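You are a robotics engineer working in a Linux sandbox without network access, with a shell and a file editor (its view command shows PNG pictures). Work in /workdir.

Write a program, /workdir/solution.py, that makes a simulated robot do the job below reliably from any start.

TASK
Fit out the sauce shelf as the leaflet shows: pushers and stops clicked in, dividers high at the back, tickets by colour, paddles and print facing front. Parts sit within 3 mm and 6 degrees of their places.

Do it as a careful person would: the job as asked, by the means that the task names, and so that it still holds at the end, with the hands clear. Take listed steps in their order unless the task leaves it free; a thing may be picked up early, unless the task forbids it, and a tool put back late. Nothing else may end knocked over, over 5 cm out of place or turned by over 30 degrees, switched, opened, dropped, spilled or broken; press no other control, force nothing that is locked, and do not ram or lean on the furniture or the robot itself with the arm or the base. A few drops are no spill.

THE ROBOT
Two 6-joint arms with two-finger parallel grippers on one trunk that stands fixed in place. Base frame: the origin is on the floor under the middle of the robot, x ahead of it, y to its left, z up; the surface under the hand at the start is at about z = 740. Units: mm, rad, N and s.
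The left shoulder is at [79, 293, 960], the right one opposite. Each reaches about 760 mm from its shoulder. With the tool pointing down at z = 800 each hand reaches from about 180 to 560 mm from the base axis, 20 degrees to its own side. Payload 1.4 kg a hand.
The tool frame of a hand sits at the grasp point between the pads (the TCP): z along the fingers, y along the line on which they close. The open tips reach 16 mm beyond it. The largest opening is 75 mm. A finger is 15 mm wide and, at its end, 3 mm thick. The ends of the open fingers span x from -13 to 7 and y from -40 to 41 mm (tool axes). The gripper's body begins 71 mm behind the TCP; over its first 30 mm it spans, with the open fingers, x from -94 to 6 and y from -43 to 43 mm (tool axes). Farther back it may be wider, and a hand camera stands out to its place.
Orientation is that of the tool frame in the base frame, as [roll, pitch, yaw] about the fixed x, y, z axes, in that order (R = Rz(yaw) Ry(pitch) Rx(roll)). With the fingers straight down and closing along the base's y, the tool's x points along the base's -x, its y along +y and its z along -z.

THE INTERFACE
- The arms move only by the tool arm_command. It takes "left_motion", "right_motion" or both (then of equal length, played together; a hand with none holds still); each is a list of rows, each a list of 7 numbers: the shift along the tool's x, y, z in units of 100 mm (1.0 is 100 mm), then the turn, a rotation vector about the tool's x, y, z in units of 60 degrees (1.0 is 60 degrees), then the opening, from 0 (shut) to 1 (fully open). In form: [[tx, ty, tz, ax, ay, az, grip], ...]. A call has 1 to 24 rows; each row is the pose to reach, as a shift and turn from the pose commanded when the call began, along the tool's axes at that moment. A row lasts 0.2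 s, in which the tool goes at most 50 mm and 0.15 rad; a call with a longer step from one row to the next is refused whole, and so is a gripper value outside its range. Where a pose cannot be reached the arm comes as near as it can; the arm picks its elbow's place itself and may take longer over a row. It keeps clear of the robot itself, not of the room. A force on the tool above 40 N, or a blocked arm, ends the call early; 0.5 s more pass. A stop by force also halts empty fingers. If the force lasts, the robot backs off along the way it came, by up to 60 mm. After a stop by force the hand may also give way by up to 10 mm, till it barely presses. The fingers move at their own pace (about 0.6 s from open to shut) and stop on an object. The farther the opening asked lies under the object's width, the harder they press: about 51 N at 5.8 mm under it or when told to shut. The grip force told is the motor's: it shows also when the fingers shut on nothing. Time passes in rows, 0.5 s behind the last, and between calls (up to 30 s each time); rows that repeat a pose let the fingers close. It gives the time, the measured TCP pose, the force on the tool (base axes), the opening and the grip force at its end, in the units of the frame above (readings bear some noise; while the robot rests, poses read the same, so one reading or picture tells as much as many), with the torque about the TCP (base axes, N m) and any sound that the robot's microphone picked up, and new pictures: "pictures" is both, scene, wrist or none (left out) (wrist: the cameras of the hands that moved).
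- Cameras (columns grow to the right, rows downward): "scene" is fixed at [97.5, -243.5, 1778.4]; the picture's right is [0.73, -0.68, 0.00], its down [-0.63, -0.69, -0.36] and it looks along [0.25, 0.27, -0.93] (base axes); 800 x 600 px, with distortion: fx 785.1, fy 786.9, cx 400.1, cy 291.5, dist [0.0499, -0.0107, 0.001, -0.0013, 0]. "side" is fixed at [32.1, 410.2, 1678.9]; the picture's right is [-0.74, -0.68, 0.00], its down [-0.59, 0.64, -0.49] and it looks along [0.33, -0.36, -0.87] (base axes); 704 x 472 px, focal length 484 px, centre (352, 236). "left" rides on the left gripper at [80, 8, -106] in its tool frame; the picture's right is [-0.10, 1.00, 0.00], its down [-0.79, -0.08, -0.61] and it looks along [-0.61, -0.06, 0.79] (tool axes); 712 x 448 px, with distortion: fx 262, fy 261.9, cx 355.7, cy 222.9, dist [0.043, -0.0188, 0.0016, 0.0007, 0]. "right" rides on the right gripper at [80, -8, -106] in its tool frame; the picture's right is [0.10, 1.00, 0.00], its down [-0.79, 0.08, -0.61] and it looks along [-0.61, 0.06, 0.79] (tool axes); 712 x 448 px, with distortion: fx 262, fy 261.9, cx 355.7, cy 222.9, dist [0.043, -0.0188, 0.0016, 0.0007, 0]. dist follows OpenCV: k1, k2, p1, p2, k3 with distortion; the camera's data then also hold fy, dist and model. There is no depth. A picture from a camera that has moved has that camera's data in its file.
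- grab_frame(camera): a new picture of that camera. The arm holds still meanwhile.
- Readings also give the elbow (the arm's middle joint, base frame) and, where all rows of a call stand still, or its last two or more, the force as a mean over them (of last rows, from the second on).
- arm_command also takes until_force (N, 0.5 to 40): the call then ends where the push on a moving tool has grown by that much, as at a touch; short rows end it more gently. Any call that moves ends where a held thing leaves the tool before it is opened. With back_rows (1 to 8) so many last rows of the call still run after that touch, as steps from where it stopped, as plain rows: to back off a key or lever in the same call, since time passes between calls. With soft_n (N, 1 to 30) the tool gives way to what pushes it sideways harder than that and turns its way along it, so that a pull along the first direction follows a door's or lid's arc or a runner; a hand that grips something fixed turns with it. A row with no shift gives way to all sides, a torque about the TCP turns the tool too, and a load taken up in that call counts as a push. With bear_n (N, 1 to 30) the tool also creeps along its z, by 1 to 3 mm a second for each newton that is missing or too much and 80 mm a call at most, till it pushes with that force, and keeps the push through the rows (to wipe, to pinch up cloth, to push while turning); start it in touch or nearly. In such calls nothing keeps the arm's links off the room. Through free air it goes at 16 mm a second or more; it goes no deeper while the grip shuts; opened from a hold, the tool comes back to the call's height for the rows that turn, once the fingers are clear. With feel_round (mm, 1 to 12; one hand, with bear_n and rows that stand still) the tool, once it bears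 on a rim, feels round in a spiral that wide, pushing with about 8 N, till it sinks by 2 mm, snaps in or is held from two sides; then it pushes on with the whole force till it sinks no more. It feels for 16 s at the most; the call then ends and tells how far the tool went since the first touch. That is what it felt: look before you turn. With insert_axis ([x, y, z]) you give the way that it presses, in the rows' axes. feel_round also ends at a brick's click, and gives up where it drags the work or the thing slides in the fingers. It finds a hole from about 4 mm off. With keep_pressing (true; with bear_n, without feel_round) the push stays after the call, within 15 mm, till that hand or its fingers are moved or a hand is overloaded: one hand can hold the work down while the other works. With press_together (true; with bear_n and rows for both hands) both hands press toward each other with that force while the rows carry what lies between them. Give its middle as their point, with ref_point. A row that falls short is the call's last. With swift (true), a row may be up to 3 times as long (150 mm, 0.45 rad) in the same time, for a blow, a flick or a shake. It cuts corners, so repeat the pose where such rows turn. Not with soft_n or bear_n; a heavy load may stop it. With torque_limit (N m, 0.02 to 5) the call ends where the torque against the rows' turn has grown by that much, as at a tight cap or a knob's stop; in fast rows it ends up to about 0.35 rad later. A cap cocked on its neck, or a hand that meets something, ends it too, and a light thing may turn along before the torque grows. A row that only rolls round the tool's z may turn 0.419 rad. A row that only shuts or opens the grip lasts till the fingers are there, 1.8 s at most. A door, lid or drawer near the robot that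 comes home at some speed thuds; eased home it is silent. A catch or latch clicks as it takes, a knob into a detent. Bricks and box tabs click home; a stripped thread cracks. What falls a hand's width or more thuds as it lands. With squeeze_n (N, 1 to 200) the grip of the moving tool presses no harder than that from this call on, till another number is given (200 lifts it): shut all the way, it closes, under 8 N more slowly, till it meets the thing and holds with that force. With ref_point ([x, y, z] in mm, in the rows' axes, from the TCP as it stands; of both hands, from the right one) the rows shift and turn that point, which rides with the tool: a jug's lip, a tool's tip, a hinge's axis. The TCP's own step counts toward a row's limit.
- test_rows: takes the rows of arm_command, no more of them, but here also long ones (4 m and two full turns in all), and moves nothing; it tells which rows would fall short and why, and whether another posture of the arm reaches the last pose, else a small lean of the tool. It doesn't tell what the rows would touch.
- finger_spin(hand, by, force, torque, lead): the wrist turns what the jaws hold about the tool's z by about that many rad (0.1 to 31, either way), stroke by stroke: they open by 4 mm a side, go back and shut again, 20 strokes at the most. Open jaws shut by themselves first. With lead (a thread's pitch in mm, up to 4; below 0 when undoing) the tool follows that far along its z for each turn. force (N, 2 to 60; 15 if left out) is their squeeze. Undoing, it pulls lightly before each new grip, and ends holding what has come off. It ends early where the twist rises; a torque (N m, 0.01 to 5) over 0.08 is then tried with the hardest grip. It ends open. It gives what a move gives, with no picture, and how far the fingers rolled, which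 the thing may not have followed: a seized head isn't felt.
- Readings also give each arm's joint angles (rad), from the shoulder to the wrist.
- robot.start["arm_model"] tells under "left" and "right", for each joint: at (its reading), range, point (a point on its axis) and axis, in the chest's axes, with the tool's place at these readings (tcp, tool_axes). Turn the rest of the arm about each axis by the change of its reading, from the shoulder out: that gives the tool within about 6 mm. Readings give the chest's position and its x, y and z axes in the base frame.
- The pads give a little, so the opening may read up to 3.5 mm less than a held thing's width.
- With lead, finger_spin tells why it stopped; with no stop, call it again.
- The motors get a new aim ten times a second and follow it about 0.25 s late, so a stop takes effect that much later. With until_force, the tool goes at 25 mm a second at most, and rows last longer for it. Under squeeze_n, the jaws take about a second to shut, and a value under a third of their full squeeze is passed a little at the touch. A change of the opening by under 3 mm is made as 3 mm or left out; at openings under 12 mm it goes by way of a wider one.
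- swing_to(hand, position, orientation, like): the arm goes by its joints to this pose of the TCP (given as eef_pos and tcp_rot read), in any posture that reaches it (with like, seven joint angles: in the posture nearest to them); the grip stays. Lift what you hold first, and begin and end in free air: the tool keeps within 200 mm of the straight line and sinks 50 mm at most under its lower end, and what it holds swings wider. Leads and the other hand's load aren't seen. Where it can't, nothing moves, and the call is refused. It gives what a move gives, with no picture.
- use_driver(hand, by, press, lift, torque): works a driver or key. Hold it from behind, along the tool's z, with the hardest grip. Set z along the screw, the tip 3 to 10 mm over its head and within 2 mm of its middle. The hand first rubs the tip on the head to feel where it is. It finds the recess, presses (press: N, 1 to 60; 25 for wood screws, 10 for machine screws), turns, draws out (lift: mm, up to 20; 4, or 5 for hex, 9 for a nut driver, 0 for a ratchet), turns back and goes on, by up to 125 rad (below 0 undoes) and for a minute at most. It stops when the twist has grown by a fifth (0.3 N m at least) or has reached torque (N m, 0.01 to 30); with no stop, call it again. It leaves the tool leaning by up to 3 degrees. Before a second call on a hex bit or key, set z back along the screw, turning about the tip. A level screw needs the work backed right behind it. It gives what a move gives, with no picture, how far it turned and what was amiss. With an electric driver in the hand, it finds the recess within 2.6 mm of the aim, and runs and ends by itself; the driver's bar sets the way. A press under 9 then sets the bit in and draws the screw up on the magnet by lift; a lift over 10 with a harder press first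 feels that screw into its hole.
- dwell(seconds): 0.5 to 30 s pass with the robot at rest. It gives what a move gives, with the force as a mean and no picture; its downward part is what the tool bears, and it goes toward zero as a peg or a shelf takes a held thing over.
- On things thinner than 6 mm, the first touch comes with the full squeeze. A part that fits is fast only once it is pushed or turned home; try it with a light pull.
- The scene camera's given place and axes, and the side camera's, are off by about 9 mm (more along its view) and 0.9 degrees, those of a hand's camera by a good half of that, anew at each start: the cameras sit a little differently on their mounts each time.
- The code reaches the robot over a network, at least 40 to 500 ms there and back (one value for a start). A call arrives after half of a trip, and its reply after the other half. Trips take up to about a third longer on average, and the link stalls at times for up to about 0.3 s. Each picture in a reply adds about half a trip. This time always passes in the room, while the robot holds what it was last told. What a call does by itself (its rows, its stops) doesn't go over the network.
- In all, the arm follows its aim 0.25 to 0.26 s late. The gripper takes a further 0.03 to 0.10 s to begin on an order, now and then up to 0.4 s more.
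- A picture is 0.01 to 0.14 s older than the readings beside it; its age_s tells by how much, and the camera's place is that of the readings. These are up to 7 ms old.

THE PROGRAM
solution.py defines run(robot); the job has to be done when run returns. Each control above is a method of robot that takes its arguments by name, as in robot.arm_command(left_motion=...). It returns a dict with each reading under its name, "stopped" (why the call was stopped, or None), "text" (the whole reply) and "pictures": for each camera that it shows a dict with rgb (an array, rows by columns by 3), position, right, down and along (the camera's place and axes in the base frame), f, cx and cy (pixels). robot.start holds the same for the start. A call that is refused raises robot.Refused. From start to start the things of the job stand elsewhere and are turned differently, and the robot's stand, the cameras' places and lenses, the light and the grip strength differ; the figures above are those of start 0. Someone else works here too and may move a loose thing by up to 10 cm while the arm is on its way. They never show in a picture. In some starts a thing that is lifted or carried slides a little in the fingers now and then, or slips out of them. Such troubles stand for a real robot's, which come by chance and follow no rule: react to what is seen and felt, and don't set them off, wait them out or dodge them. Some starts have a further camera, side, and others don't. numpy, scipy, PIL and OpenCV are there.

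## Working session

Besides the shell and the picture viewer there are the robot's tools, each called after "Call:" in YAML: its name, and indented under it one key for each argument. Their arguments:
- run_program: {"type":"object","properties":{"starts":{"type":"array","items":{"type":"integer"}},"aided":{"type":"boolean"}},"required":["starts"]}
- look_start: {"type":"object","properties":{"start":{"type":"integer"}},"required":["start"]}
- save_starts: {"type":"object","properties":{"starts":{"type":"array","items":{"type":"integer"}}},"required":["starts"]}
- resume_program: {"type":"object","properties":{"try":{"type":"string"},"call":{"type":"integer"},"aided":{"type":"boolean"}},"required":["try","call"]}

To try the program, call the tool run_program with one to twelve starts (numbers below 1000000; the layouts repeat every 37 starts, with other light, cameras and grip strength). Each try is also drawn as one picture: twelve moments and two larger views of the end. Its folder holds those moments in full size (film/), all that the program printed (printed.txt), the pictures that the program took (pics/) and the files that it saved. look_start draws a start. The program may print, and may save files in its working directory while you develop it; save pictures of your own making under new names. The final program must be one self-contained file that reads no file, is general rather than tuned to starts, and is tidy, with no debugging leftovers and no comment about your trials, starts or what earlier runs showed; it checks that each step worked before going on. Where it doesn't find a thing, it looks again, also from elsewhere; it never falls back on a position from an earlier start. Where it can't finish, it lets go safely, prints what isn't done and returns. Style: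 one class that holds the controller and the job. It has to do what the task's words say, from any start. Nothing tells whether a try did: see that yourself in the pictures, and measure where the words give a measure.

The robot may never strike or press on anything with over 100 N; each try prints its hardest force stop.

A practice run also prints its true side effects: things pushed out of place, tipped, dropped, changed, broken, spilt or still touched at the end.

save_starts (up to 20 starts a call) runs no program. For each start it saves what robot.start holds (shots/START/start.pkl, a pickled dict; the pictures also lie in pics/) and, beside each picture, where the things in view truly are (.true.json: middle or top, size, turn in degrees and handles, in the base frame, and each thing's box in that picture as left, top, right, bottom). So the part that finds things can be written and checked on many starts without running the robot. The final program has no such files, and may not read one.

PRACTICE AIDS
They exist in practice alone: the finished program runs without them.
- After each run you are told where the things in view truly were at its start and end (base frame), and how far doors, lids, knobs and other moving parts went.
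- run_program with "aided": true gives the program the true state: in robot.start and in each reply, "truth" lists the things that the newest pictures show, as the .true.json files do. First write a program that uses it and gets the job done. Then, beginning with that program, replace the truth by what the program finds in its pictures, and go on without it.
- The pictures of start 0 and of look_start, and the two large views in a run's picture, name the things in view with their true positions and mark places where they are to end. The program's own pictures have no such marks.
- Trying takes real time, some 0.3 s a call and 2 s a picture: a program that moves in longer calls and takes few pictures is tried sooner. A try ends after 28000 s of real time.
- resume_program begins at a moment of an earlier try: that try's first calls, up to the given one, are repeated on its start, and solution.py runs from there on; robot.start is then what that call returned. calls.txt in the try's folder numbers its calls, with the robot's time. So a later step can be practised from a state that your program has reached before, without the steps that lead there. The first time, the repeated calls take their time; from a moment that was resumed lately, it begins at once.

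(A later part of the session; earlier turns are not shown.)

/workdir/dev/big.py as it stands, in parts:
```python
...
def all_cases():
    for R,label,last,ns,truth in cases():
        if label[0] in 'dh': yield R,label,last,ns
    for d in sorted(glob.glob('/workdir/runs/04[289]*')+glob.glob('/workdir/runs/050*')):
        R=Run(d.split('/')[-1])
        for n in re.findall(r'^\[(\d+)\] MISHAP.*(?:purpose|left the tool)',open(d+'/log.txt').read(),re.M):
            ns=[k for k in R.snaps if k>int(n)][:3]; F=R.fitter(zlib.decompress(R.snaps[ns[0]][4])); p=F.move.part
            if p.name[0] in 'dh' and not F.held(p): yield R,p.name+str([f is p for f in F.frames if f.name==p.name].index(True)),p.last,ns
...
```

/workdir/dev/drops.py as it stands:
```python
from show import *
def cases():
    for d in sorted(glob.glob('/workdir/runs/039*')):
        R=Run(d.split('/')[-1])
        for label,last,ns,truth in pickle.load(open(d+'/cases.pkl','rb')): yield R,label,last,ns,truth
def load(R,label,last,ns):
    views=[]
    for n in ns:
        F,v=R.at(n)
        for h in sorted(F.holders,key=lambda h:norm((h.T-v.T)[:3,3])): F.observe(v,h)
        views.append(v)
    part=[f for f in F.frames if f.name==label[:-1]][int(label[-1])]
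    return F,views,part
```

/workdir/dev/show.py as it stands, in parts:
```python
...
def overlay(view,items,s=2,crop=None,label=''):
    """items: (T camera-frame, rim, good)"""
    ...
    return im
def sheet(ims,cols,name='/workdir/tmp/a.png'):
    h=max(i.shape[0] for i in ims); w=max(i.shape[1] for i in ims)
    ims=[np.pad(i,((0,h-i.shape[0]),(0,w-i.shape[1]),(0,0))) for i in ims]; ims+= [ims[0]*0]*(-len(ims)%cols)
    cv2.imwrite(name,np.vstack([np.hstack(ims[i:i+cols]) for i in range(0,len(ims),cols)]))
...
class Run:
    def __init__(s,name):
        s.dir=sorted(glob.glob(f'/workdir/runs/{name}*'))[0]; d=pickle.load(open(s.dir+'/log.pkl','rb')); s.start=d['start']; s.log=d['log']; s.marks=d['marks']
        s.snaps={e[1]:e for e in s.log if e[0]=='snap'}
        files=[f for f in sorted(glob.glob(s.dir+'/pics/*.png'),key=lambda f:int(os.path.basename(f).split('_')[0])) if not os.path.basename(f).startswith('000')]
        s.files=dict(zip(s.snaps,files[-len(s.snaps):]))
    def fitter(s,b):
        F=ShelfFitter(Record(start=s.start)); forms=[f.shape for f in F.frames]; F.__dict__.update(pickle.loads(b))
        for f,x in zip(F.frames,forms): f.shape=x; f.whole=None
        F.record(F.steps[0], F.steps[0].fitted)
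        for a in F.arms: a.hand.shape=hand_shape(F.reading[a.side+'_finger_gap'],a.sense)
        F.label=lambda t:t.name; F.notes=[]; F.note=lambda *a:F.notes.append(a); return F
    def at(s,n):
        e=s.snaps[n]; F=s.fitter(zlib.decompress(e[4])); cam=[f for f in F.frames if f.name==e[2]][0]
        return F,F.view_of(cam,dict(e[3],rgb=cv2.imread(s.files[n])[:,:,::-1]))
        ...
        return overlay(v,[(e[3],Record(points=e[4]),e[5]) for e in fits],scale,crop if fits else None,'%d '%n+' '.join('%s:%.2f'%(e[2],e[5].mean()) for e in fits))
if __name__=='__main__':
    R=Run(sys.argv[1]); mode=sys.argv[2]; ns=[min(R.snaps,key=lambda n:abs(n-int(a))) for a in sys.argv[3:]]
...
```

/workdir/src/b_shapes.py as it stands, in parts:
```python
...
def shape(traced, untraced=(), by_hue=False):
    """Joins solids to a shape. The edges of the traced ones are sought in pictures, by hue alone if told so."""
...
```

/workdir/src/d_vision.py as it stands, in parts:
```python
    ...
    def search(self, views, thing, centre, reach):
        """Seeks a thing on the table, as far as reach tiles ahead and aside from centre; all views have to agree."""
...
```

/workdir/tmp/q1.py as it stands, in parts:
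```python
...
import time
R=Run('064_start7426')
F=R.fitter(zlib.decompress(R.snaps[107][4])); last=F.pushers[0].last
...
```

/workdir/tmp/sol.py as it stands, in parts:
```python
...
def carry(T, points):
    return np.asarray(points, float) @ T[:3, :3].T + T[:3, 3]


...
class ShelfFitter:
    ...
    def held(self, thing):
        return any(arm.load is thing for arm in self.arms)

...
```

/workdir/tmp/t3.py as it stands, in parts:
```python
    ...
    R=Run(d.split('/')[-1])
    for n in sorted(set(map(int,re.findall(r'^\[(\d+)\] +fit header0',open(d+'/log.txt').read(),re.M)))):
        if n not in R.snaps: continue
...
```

Call:
run_program:
  starts: [7426,7404,7406,7408,7421,7432]

```text
start 7426: the program ran to its end; ended at 1382 s after 590 calls; force stops 0; side effects: none; picture: runs/065_start7426/film.png
truly, at the start (base frame, mm): lane divider middle [500.0, 181.0, 775.0], turned -90.0 degrees; lane divider middle [500.0, 223.0, 775.0], turned -90.0 degrees; lane divider middle [500.0, 265.0, 775.0], turned -90.0 degrees; lane divider middle [500.0, 307.0, 775.0], turned -90.0 degrees; marinara ticket middle [565.0, -383.0, 758.0], turned -90.0 degrees; pesto ticket middle [625.0, -383.0, 758.0], turned -90.0 degrees; alfredo ticket middle [505.0, -383.0, 758.0], turned -90.0 degrees; header sign middle [500.0, 353.0, 800.0], turned 0.0 degrees; pusher middle [343.0, -255.0, 769.0], turned -62.0 degrees; front stop middle [505.0, -287.0, 766.0], turned -90.0 degrees; pusher middle [432.0, -275.0, 769.0], turned -118.0 degrees; front stop middle [565.0, -287.0, 766.0], turned -90.0 degrees; pusher middle [357.0, -401.0, 769.0], turned -75.0 degrees; front stop middle [625.0, -287.0, 766.0], turned -90.0 degrees; sealed dip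 cup middle [385.0, 498.0, 760.0], turned -90.0 degrees; frozen spinach stromboli middle [525.0, 498.0, 756.0], turned -93.0 degrees
truly, at the end (base frame, mm): lane divider middle [500.0, 181.0, 775.0], turned -90.0 degrees; lane divider middle [500.0, 223.0, 775.0], turned -90.0 degrees; lane divider middle [500.0, 265.0, 775.0], turned -90.0 degrees; lane divider middle [500.0, 307.0, 775.0], turned -90.0 degrees; marinara ticket middle [565.0, -383.0, 758.0], turned -90.0 degrees; pesto ticket middle [625.0, -383.0, 758.0], turned -90.0 degrees; alfredo ticket middle [505.0, -383.0, 758.0], turned -90.0 degrees; header sign middle [500.0, 353.0, 800.0], turned 0.0 degrees; pusher middle [506.0, 46.0, 783.0], turned -91.0 degrees; front stop middle [508.0, -287.0, 766.0], turned -90.0 degrees; pusher middle [505.0, -42.0, 783.0], turned -91.0 degrees; front stop middle [565.0, -287.0, 766.0], turned -90.0 degrees; pusher middle [524.0, -216.0, 774.0], turned -46.0 degrees; front stop middle [625.0, -287.0, 766.0], turned -90.0 degrees; sealed dip cup middle [385.0, 498.0, 760.0], turned -90.0 degrees; brown pizza box left front ear middle [354.0, 648.0, 741.0], turned to 0.0 degrees (shut 90.0, open 0.0)
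truly, parts that move: brown pizza box left front ear turns from 90 (shut) to 0 (open) degrees: 0 at the start, 0 to 0 on the way, 0 at the end
Mishap: dropped on purpose
Mishap: dropped on purpose
Mishap: dropped on purpose
Mishap: dropped on purpose
Mishap: a pusher is nowhere to be seen
Mishap: dropped on purpose
Mishap: there is no pusher that a hand can bring to its place
Mishap: a pusher is nowhere to be seen
Mishap: there is no pusher that a hand can bring to its place
Mishap: the pusher isn't where it was
Not fitted: pusher
Fitted, but not passed by a last inspection: pusher, pusher
calls 590 robot t 1382.2 real 2059 in calls 717

start 7404: the program ran to its end; ended at 2031 s after 630 calls; force stops 0; side effects: none; picture: runs/065_start7404/film.png
truly, at the start (base frame, mm): lane divider middle [500.0, 181.0, 775.0], turned -90.0 degrees; lane divider middle [500.0, 223.0, 775.0], turned -90.0 degrees; lane divider middle [500.0, 265.0, 775.0], turned -90.0 degrees; lane divider middle [500.0, 307.0, 775.0], turned -90.0 degrees; marinara ticket middle [565.0, -383.0, 758.0], turned -90.0 degrees; pesto ticket middle [625.0, -383.0, 758.0], turned -90.0 degrees; alfredo ticket middle [505.0, -383.0, 758.0], turned -90.0 degrees; header sign middle [500.0, 353.0, 800.0], turned 0.0 degrees; pusher middle [352.0, -209.0, 769.0], turned -75.0 degrees; front stop middle [505.0, -287.0, 766.0], turned -90.0 degrees; pusher middle [357.0, -345.0, 759.0], turned 34.0 degrees; front stop middle [565.0, -287.0, 766.0], turned -90.0 degrees; pusher middle [427.0, -435.0, 759.0], turned 82.0 degrees; front stop middle [625.0, -287.0, 766.0], turned -90.0 degrees; sealed dip cup middle [385.0, 498.0, 760.0], turned -90.0 degrees; frozen spinach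 stromboli middle [525.0, 498.0, 756.0], turned -93.0 degrees
truly, at the end (base frame, mm): lane divider middle [500.0, 181.0, 775.0], turned -90.0 degrees; lane divider middle [500.0, 223.0, 775.0], turned -90.0 degrees; lane divider middle [500.0, 265.0, 775.0], turned -90.0 degrees; lane divider middle [500.0, 307.0, 775.0], turned -90.0 degrees; marinara ticket middle [565.0, -383.0, 758.0], turned -90.0 degrees; pesto ticket middle [625.0, -383.0, 758.0], turned -90.0 degrees; alfredo ticket middle [505.0, -383.0, 758.0], turned -90.0 degrees; header sign middle [500.0, 353.0, 800.0], turned 0.0 degrees; pusher middle [496.0, -239.0, 770.0], turned -101.0 degrees; front stop middle [508.0, -288.0, 766.0], turned -90.0 degrees; pusher middle [495.0, -169.0, 784.0], turned 44.0 degrees; front stop middle [565.0, -287.0, 766.0], turned -90.0 degrees; pusher middle [503.0, 49.0, 783.0], turned -91.0 degrees; front stop middle [625.0, -287.0, 766.0], turned -90.0 degrees; sealed dip cup middle [385.0, 498.0, 760.0], turned -90.0 degrees; brown pizza box left front ear middle [354.0, 648.0, 741.0], turned to 0.0 degrees (shut 90.0, open 0.0)
truly, parts that move: brown pizza box left front ear turns from 90 (shut) to 0 (open) degrees: 0 at the start, 0 to 0 on the way, 0 at the end
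Mishap: dropped on purpose
Mishap: dropped on purpose
Mishap: a pusher is nowhere to be seen
Mishap: dropped on purpose
Mishap: a pusher is nowhere to be seen
Mishap: dropped on purpose
Mishap: there is no pusher that a hand can bring to its place
Mishap: a pusher is nowhere to be seen
Mishap: a pusher is nowhere to be seen
Mishap: there is no pusher that a hand can bring to its place
Not fitted: pusher, pusher
Fitted, but not passed by a last inspection: pusher
calls 630 robot t 2030.4 real 3167 in calls 986

start 7406: the program ran to its end; ended at 2249 s after 648 calls; force stops 0; side effects: none; picture: runs/065_start7406/film.png
truly, at the start (base frame, mm): lane divider middle [400.0, 231.0, 775.0], turned -90.0 degrees; lane divider middle [400.0, 273.0, 775.0], turned -90.0 degrees; lane divider middle [400.0, 315.0, 775.0], turned -90.0 degrees; lane divider middle [400.0, 357.0, 775.0], turned -90.0 degrees; marinara ticket middle [465.0, -333.0, 758.0], turned -90.0 degrees; pesto ticket middle [525.0, -333.0, 758.0], turned -90.0 degrees; alfredo ticket middle [405.0, -333.0, 758.0], turned -90.0 degrees; header sign middle [400.0, 403.0, 800.0], turned 0.0 degrees; pusher middle [330.0, -209.0, 769.0], turned -90.0 degrees; front stop middle [405.0, -237.0, 766.0], turned -90.0 degrees; pusher middle [241.0, -276.0, 769.0], turned -105.0 degrees; front stop middle [465.0, -237.0, 766.0], turned -90.0 degrees; pusher middle [248.0, -380.0, 769.0], turned -110.0 degrees; front stop middle [525.0, -237.0, 766.0], turned -90.0 degrees; sauce shelf middle [410.0, 10.0, 752.0], turned -90.0 degrees; sauce shelf leaflet middle [690.0, -46.0, 873.0], turned -88.0 degrees
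truly, at the end (base frame, mm): lane divider middle [400.0, 231.0, 775.0], turned -90.0 degrees; lane divider middle [400.0, 273.0, 775.0], turned -90.0 degrees; lane divider middle [400.0, 315.0, 775.0], turned -90.0 degrees; lane divider middle [400.0, 357.0, 775.0], turned -90.0 degrees; marinara ticket middle [465.0, -333.0, 758.0], turned -90.0 degrees; pesto ticket middle [525.0, -333.0, 758.0], turned -90.0 degrees; alfredo ticket middle [405.0, -333.0, 758.0], turned -90.0 degrees; header sign middle [400.0, 403.0, 800.0], turned 0.0 degrees; pusher middle [437.0, -167.0, 759.0], turned -90.0 degrees; front stop middle [408.0, -238.0, 766.0], turned -90.0 degrees; pusher middle [404.0, -170.0, 763.0], turned -126.0 degrees; front stop middle [465.0, -237.0, 766.0], turned -90.0 degrees; pusher middle [494.0, 97.0, 783.0], turned -90.0 degrees; front stop middle [525.0, -237.0, 766.0], turned -90.0 degrees; sealed dip cup middle [285.0, 548.0, 760.0], turned -90.0 degrees; frozen spinach stromboli middle [425.0, 548.0, 756.0], turned -93.0 degrees
Mishap: dropped on purpose
Mishap: a pusher is nowhere to be seen
Mishap: dropped on purpose
Mishap: a pusher is nowhere to be seen
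Mishap: the pusher isn't where it was
Mishap: a pusher is nowhere to be seen
Mishap: dropped on purpose
Mishap: there is no pusher that a hand can bring to its place
Mishap: a pusher is nowhere to be seen
Mishap: a pusher is nowhere to be seen
Not fitted: pusher, pusher
Fitted, but not passed by a last inspection: pusher
calls 648 robot t 2249.4 real 3853 in calls 1054

start 7408: the program ran to its end; ended at 2439 s after 635 calls; force stops 0; side effects: none; picture: runs/065_start7408/film.png
truly, at the start (base frame, mm): lane divider middle [400.0, 131.0, 775.0], turned -90.0 degrees; lane divider middle [400.0, 173.0, 775.0], turned -90.0 degrees; lane divider middle [400.0, 215.0, 775.0], turned -90.0 degrees; lane divider middle [400.0, 257.0, 775.0], turned -90.0 degrees; marinara ticket middle [465.0, -433.0, 758.0], turned -90.0 degrees; pesto ticket middle [525.0, -433.0, 758.0], turned -90.0 degrees; alfredo ticket middle [405.0, -433.0, 758.0], turned -90.0 degrees; header sign middle [400.0, 303.0, 800.0], turned 0.0 degrees; pusher middle [242.0, -247.0, 769.0], turned -69.0 degrees; front stop middle [405.0, -337.0, 766.0], turned -90.0 degrees; pusher middle [271.0, -371.0, 769.0], turned -101.0 degrees; front stop middle [465.0, -337.0, 766.0], turned -90.0 degrees; pusher middle [347.0, -456.0, 769.0], turned -76.0 degrees; front stop middle [525.0, -337.0, 766.0], turned -90.0 degrees; sauce shelf middle [410.0, -90.0, 752.0], turned -90.0 degrees; sauce shelf leaflet middle [678.0, -25.0, 873.0], turned -94.0 degrees
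truly, at the end (base frame, mm): lane divider middle [400.0, 131.0, 775.0], turned -90.0 degrees; lane divider middle [400.0, 173.0, 775.0], turned -90.0 degrees; lane divider middle [400.0, 215.0, 775.0], turned -90.0 degrees; lane divider middle [400.0, 257.0, 775.0], turned -90.0 degrees; marinara ticket middle [465.0, -433.0, 758.0], turned -90.0 degrees; pesto ticket middle [525.0, -433.0, 758.0], turned -90.0 degrees; alfredo ticket middle [405.0, -433.0, 758.0], turned -90.0 degrees; header sign middle [400.0, 303.0, 800.0], turned 0.0 degrees; pusher middle [468.0, -205.0, 769.0], turned -66.0 degrees; front stop middle [405.0, -337.0, 766.0], turned -90.0 degrees; pusher middle [433.0, -262.0, 761.0], turned -96.0 degrees; front stop middle [465.0, -337.0, 766.0], turned -90.0 degrees; pusher middle [488.0, -273.0, 773.0], turned -114.0 degrees; front stop middle [525.0, -337.0, 766.0], turned -90.0 degrees; sealed dip cup middle [285.0, 448.0, 760.0], turned -90.0 degrees; brown pizza box left front ear middle [254.0, 598.0, 741.0], turned to 0.0 degrees (shut 90.0, open 0.0)
truly, parts that move: brown pizza box left front ear turns from 90 (shut) to 0 (open) degrees: 0 at the start, 0 to 0 on the way, 0 at the end
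Mishap: dropped on purpose
Mishap: a pusher is nowhere to be seen
Mishap: dropped on purpose
Mishap: a pusher is nowhere to be seen
Mishap: dropped on purpose
Mishap: a pusher is nowhere to be seen
Mishap: there is no pusher that a hand can bring to its place
Mishap: a pusher is nowhere to be seen
Mishap: a pusher is nowhere to be seen
Mishap: a pusher is nowhere to be seen
Not fitted: pusher, pusher, pusher
calls 635 robot t 2438.6 real 4490 in calls 1094

start 7421: the program ran to its end; ended at 2025 s after 650 calls; force stops 0; side effects: none; picture: runs/065_start7421/film.png
truly, at the start (base frame, mm): lane divider middle [500.0, 281.0, 775.0], turned -90.0 degrees; lane divider middle [500.0, 323.0, 775.0], turned -90.0 degrees; lane divider middle [500.0, 365.0, 775.0], turned -90.0 degrees; lane divider middle [500.0, 407.0, 775.0], turned -90.0 degrees; marinara ticket middle [565.0, -283.0, 758.0], turned -90.0 degrees; pesto ticket middle [625.0, -283.0, 758.0], turned -90.0 degrees; alfredo ticket middle [505.0, -283.0, 758.0], turned -90.0 degrees; header sign middle [500.0, 453.0, 800.0], turned 0.0 degrees; pusher middle [361.0, -161.0, 759.0], turned 112.0 degrees; front stop middle [505.0, -187.0, 766.0], turned -90.0 degrees; pusher middle [387.0, -253.0, 769.0], turned -89.0 degrees; front stop middle [565.0, -187.0, 766.0], turned -90.0 degrees; pusher middle [420.0, -346.0, 769.0], turned -85.0 degrees; front stop middle [625.0, -187.0, 766.0], turned -90.0 degrees; sauce shelf middle [510.0, 60.0, 752.0], turned -90.0 degrees; punch carrier middle [545.0, -685.0, 751.0], turned -90.0 degrees
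truly, at the end (base frame, mm): lane divider middle [500.0, 281.0, 775.0], turned -90.0 degrees; lane divider middle [500.0, 323.0, 775.0], turned -90.0 degrees; lane divider middle [500.0, 365.0, 775.0], turned -90.0 degrees; lane divider middle [500.0, 407.0, 775.0], turned -90.0 degrees; marinara ticket middle [565.0, -283.0, 758.0], turned -90.0 degrees; pesto ticket middle [625.0, -283.0, 758.0], turned -90.0 degrees; alfredo ticket middle [505.0, -283.0, 758.0], turned -90.0 degrees; header sign middle [500.0, 453.0, 800.0], turned 0.0 degrees; pusher middle [505.0, 151.0, 783.0], turned -89.0 degrees; front stop middle [505.0, -187.0, 766.0], turned -90.0 degrees; pusher middle [550.0, -109.0, 761.0], turned -71.0 degrees; front stop middle [565.0, -187.0, 766.0], turned -90.0 degrees; pusher middle [544.0, -62.0, 777.0], turned -86.0 degrees; front stop middle [625.0, -187.0, 766.0], turned -90.0 degrees; sealed dip cup middle [385.0, 598.0, 760.0], turned -90.0 degrees; brown pizza box left front ear middle [354.0, 748.0, 741.0], turned to 0.0 degrees (shut 90.0, open 0.0)
truly, parts that move: brown pizza box left front ear turns from 90 (shut) to 0 (open) degrees: 0 at the start, 0 to 0 on the way, 0 at the end
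Mishap: dropped on purpose
Mishap: dropped on purpose
Mishap: dropped on purpose
Mishap: dropped on purpose
Mishap: the hand missed the pusher
Mishap: a pusher is nowhere to be seen
Mishap: there is no pusher that a hand can bring to its place
Mishap: a pusher is nowhere to be seen
Mishap: a pusher is nowhere to be seen
Mishap: there is no pusher that a hand can bring to its place
Not fitted: pusher, pusher
Fitted, but not passed by a last inspection: pusher
calls 650 robot t 2024.7 real 3168 in calls 1003

start 7432: the program ran to its end; ended at 1351 s after 616 calls; force stops 0; side effects: none; picture: runs/065_start7432/film.png
truly, at the start (base frame, mm): lane divider middle [500.0, 231.0, 775.0], turned -90.0 degrees; lane divider middle [500.0, 273.0, 775.0], turned -90.0 degrees; lane divider middle [500.0, 315.0, 775.0], turned -90.0 degrees; lane divider middle [500.0, 357.0, 775.0], turned -90.0 degrees; marinara ticket middle [565.0, -333.0, 758.0], turned -90.0 degrees; pesto ticket middle [625.0, -333.0, 758.0], turned -90.0 degrees; alfredo ticket middle [505.0, -333.0, 758.0], turned -90.0 degrees; header sign middle [500.0, 403.0, 800.0], turned 0.0 degrees; pusher middle [394.0, -218.0, 769.0], turned -97.0 degrees; front stop middle [505.0, -237.0, 766.0], turned -90.0 degrees; pusher middle [412.0, -298.0, 769.0], turned -82.0 degrees; front stop middle [565.0, -237.0, 766.0], turned -90.0 degrees; pusher middle [337.0, -325.0, 769.0], turned -96.0 degrees; front stop middle [625.0, -237.0, 766.0], turned -90.0 degrees; sealed dip cup middle [385.0, 548.0, 760.0], turned -90.0 degrees; frozen spinach stromboli middle [525.0, 548.0, 756.0], turned -93.0 degrees
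truly, at the end (base frame, mm): lane divider middle [500.0, 231.0, 775.0], turned -90.0 degrees; lane divider middle [500.0, 273.0, 775.0], turned -90.0 degrees; lane divider middle [500.0, 315.0, 775.0], turned -90.0 degrees; lane divider middle [500.0, 357.0, 775.0], turned -90.0 degrees; marinara ticket middle [565.0, -333.0, 758.0], turned -90.0 degrees; pesto ticket middle [625.0, -333.0, 758.0], turned -90.0 degrees; alfredo ticket middle [505.0, -333.0, 758.0], turned -90.0 degrees; header sign middle [500.0, 403.0, 800.0], turned 0.0 degrees; pusher middle [520.0, 11.0, 783.0], turned -90.0 degrees; front stop middle [508.0, -237.0, 766.0], turned -90.0 degrees; pusher middle [517.0, -47.0, 777.0], turned -73.0 degrees; front stop middle [565.0, -237.0, 766.0], turned -90.0 degrees; pusher middle [519.0, 99.0, 783.0], turned -89.0 degrees; front stop middle [625.0, -237.0, 766.0], turned -90.0 degrees; sealed dip cup middle [385.0, 548.0, 760.0], turned -90.0 degrees; brown pizza box left front ear middle [354.0, 698.0, 741.0], turned to 0.0 degrees (shut 90.0, open 0.0)
truly, parts that move: brown pizza box left front ear turns from 90 (shut) to 0 (open) degrees: 0 at the start, 0 to 0 on the way, 0 at the end
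Mishap: dropped on purpose
Mishap: dropped on purpose
Mishap: dropped on purpose
Mishap: the pusher isn't where it was
Mishap: dropped on purpose
Mishap: dropped on purpose
Mishap: dropped on purpose
Mishap: a pusher is nowhere to be seen
Mishap: the hand missed the pusher
Mishap: there is no pusher that a hand can bring to its place
Not fitted: pusher
Fitted, but not passed by a last inspection: pusher, pusher
calls 616 robot t 1350.8 real 1710 in calls 788
```

```bash
cd /workdir && export OMP_NUM_THREADS=1 && df -h /workdir | tail -1 && cp -r runs/065_* tmp/keep/ && sed -i "s#s.dir=sorted(glob.glob(f'/workdir/runs/{name}\*'))\[0\]#s.dir=(sorted(glob.glob(f'/workdir/tmp/keep/{name}*'))+sorted(glob.glob(f'/workdir/runs/{name}*')))[0]#" dev/show.py && cat > dev/pd.py <<'E'
"""dropped pushers of runs 064/065...: cases and loader"""
from drops import *
import re,time
def pcases(pattern=('064_start7426','064_start7404','065_*')):
    out=[]
    for d in [d for p in pattern for d in sorted(glob.glob('/workdir/tmp/keep/'+p))]:
        R=Run(d.split('/')[-1])
        for n in re.findall(r'^\[(\d+)\] MISHAP.*(?:purpose|left the tool)',open(d+'/log.txt').read(),re.M):
            ns=[k for k in R.snaps if k>int(n)][:3]; F=R.fitter(zlib.decompress(R.snaps[ns[0]][4])); p=F.move.part
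            if p.name=='pusher' and not F.held(p): out.append((R,p.name+str([f is p for f in F.frames if f.name==p.name].index(True)),p.last,ns))
    return out
if __name__=='__main__':
    ims=[]
    for k,(R,label,last,ns) in enumerate(pcases()):
        nxt=[m for m in R.marks if m[0]>ns[-1]]
        log=open(R.dir+'/log.txt').read().split('\n')
        ev=[l for l in log if l[:1]=='[' and int(l[1:l.index(']')])>=ns[-1] and re.search('MISHAP|move|dragged',l)][:2]
        print(k,R.dir[-4:],label,ns,' | '.join(e[:48] for e in ev))
        for n in ns:
            F,v=R.at(n); c=carry(last,F.pushers[0].shape.middle); c[2]=770
            ims.append(overlay(v,[(inv(v.T),Record(points=c[None]),None)],1,(200,150),str(k)))
    sheet(ims[:45],9,'/workdir/tmp/a.png'); sheet(ims[45:],9,'/workdir/tmp/b.png')
E
python dev/pd.py
```

```text
/dev/vda        252G  7.5G   74G  10% /
0 7426 pusher0 [107, 112, 117] [179] MISHAP a pusher is nowhere to be seen | [185] move pusher2 right cost 8.16 [-23.42   0. 
1 7404 pusher0 [286, 291, 296] [296] move pusher0 right cost 18.60 [ 6.12 -0.   | [325] move pusher0 right cost 13.87 [ 4.    0.  
2 7404 pusher2 [73, 78, 83] [118] move pusher0 right cost 19.58 [ 6.12 -0.   | [136] MISHAP dropped on purpose
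3 7404 pusher0 [147, 152, 157] [220] MISHAP a pusher is nowhere to be seen | [226] move pusher1 right cost 20.19 [ 6.12 -0.  
4 7404 pusher1 [257, 262, 267] [323] MISHAP a pusher is nowhere to be seen | [329] move pusher0 right cost 19.19 [-20.6   0. 
5 7404 pusher0 [358, 363, 368] [368] move pusher0 right cost 47.88 [ -5.   -14. | [394] move pusher0 right cost 27.17 [ -5.   -12.
6 7406 pusher0 [111, 116, 121] [183] MISHAP a pusher is nowhere to be seen | [189] move pusher1 right cost 11.20 [ 1.42  0.  
7 7406 pusher1 [218, 223, 228] [291] MISHAP a pusher is nowhere to be seen | [297] move pusher2 right cost 11.64 [ 1.42  0.  
8 7406 pusher0 [414, 419, 424] [424] move pusher0 left cost 14.29 [ 4.    0.    | [452] move pusher0 left cost 4.76 [ 0.33  0.   3
9 7408 pusher2 [95, 100, 105] [169] MISHAP a pusher is nowhere to be seen | [175] move pusher0 right cost 11.21 [ 1.42  0.  
10 7408 pusher0 [205, 210, 215] [278] MISHAP a pusher is nowhere to be seen | [284] move pusher1 right cost 11.25 [ 1.42  0.  
11 7408 pusher1 [313, 318, 323] [386] MISHAP a pusher is nowhere to be seen | [392] MISHAP there is no pusher that a hand can 
12 7421 pusher0 [112, 117, 122] [122] move pusher1 right cost 10.94 [-23.71   0. | [140] MISHAP dropped on purpose
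13 7421 pusher1 [151, 156, 161] [203] move pusher2 right cost 18.48 [ 6.12 -0.   | [221] MISHAP dropped on purpose
14 7421 pusher2 [232, 237, 241] [241] move pusher2 right cost 13.38 [-23.71   0. | [263] MISHAP dropped on purpose
15 7421 pusher2 [278, 283, 288] [301] move pusher2 left cost 18.39 [ 6.58 -0.    | [331] move pusher2 left cost 13.24 [ 3.45  0.   
16 7426 pusher0 [109, 114, 119] [119] move pusher2 right cost 8.17 [-23.42   0.  | [139] MISHAP dropped on purpose
17 7426 pusher2 [150, 155, 160] [160] move pusher2 right cost 7.49 [-23.6   0.   | [179] MISHAP dropped on purpose
18 7426 pusher2 [191, 196, 201] [201] move pusher1 right cost 8.40 [-23.42   0.  | [221] MISHAP dropped on purpose
19 7426 pusher1 [232, 237, 242] [296] MISHAP a pusher is nowhere to be seen | [302] move pusher2 right cost 12.37 [ 2.9  0.  4
20 7426 pusher0 [401, 406, 411] [411] move pusher0 right cost 24.99 [-5.   11.45 | [438] move pusher0 right cost 4.85 [ 0.33  0.   
21 7432 pusher1 [104, 109, 114] [114] move pusher0 right cost 8.69 [-23.71   0.  | [132] MISHAP dropped on purpose
22 7432 pusher0 [143, 148, 153] [153] move pusher2 right cost 11.13 [ 0.33  0.   | [170] MISHAP dropped on purpose
23 7432 pusher2 [181, 186, 191] [191] move pusher1 right cost 12.54 [-23.71   0. | [196] MISHAP the pusher isn't where it was
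24 7432 pusher2 [242, 247, 252] [252] move pusher2 right cost 17.94 [ 6.12  0.   | [279] move pusher2 right cost 13.23 [ 3.45  0.  
25 7432 pusher1 [372, 377, 382] [382] move pusher0 right cost 20.55 [ 6.12 -0.   | [401] MISHAP dropped on purpose
26 7432 pusher0 [412, 417, 422] [485] MISHAP a pusher is nowhere to be seen | [491] move pusher1 right cost 32.67 [-5.   12.  
```

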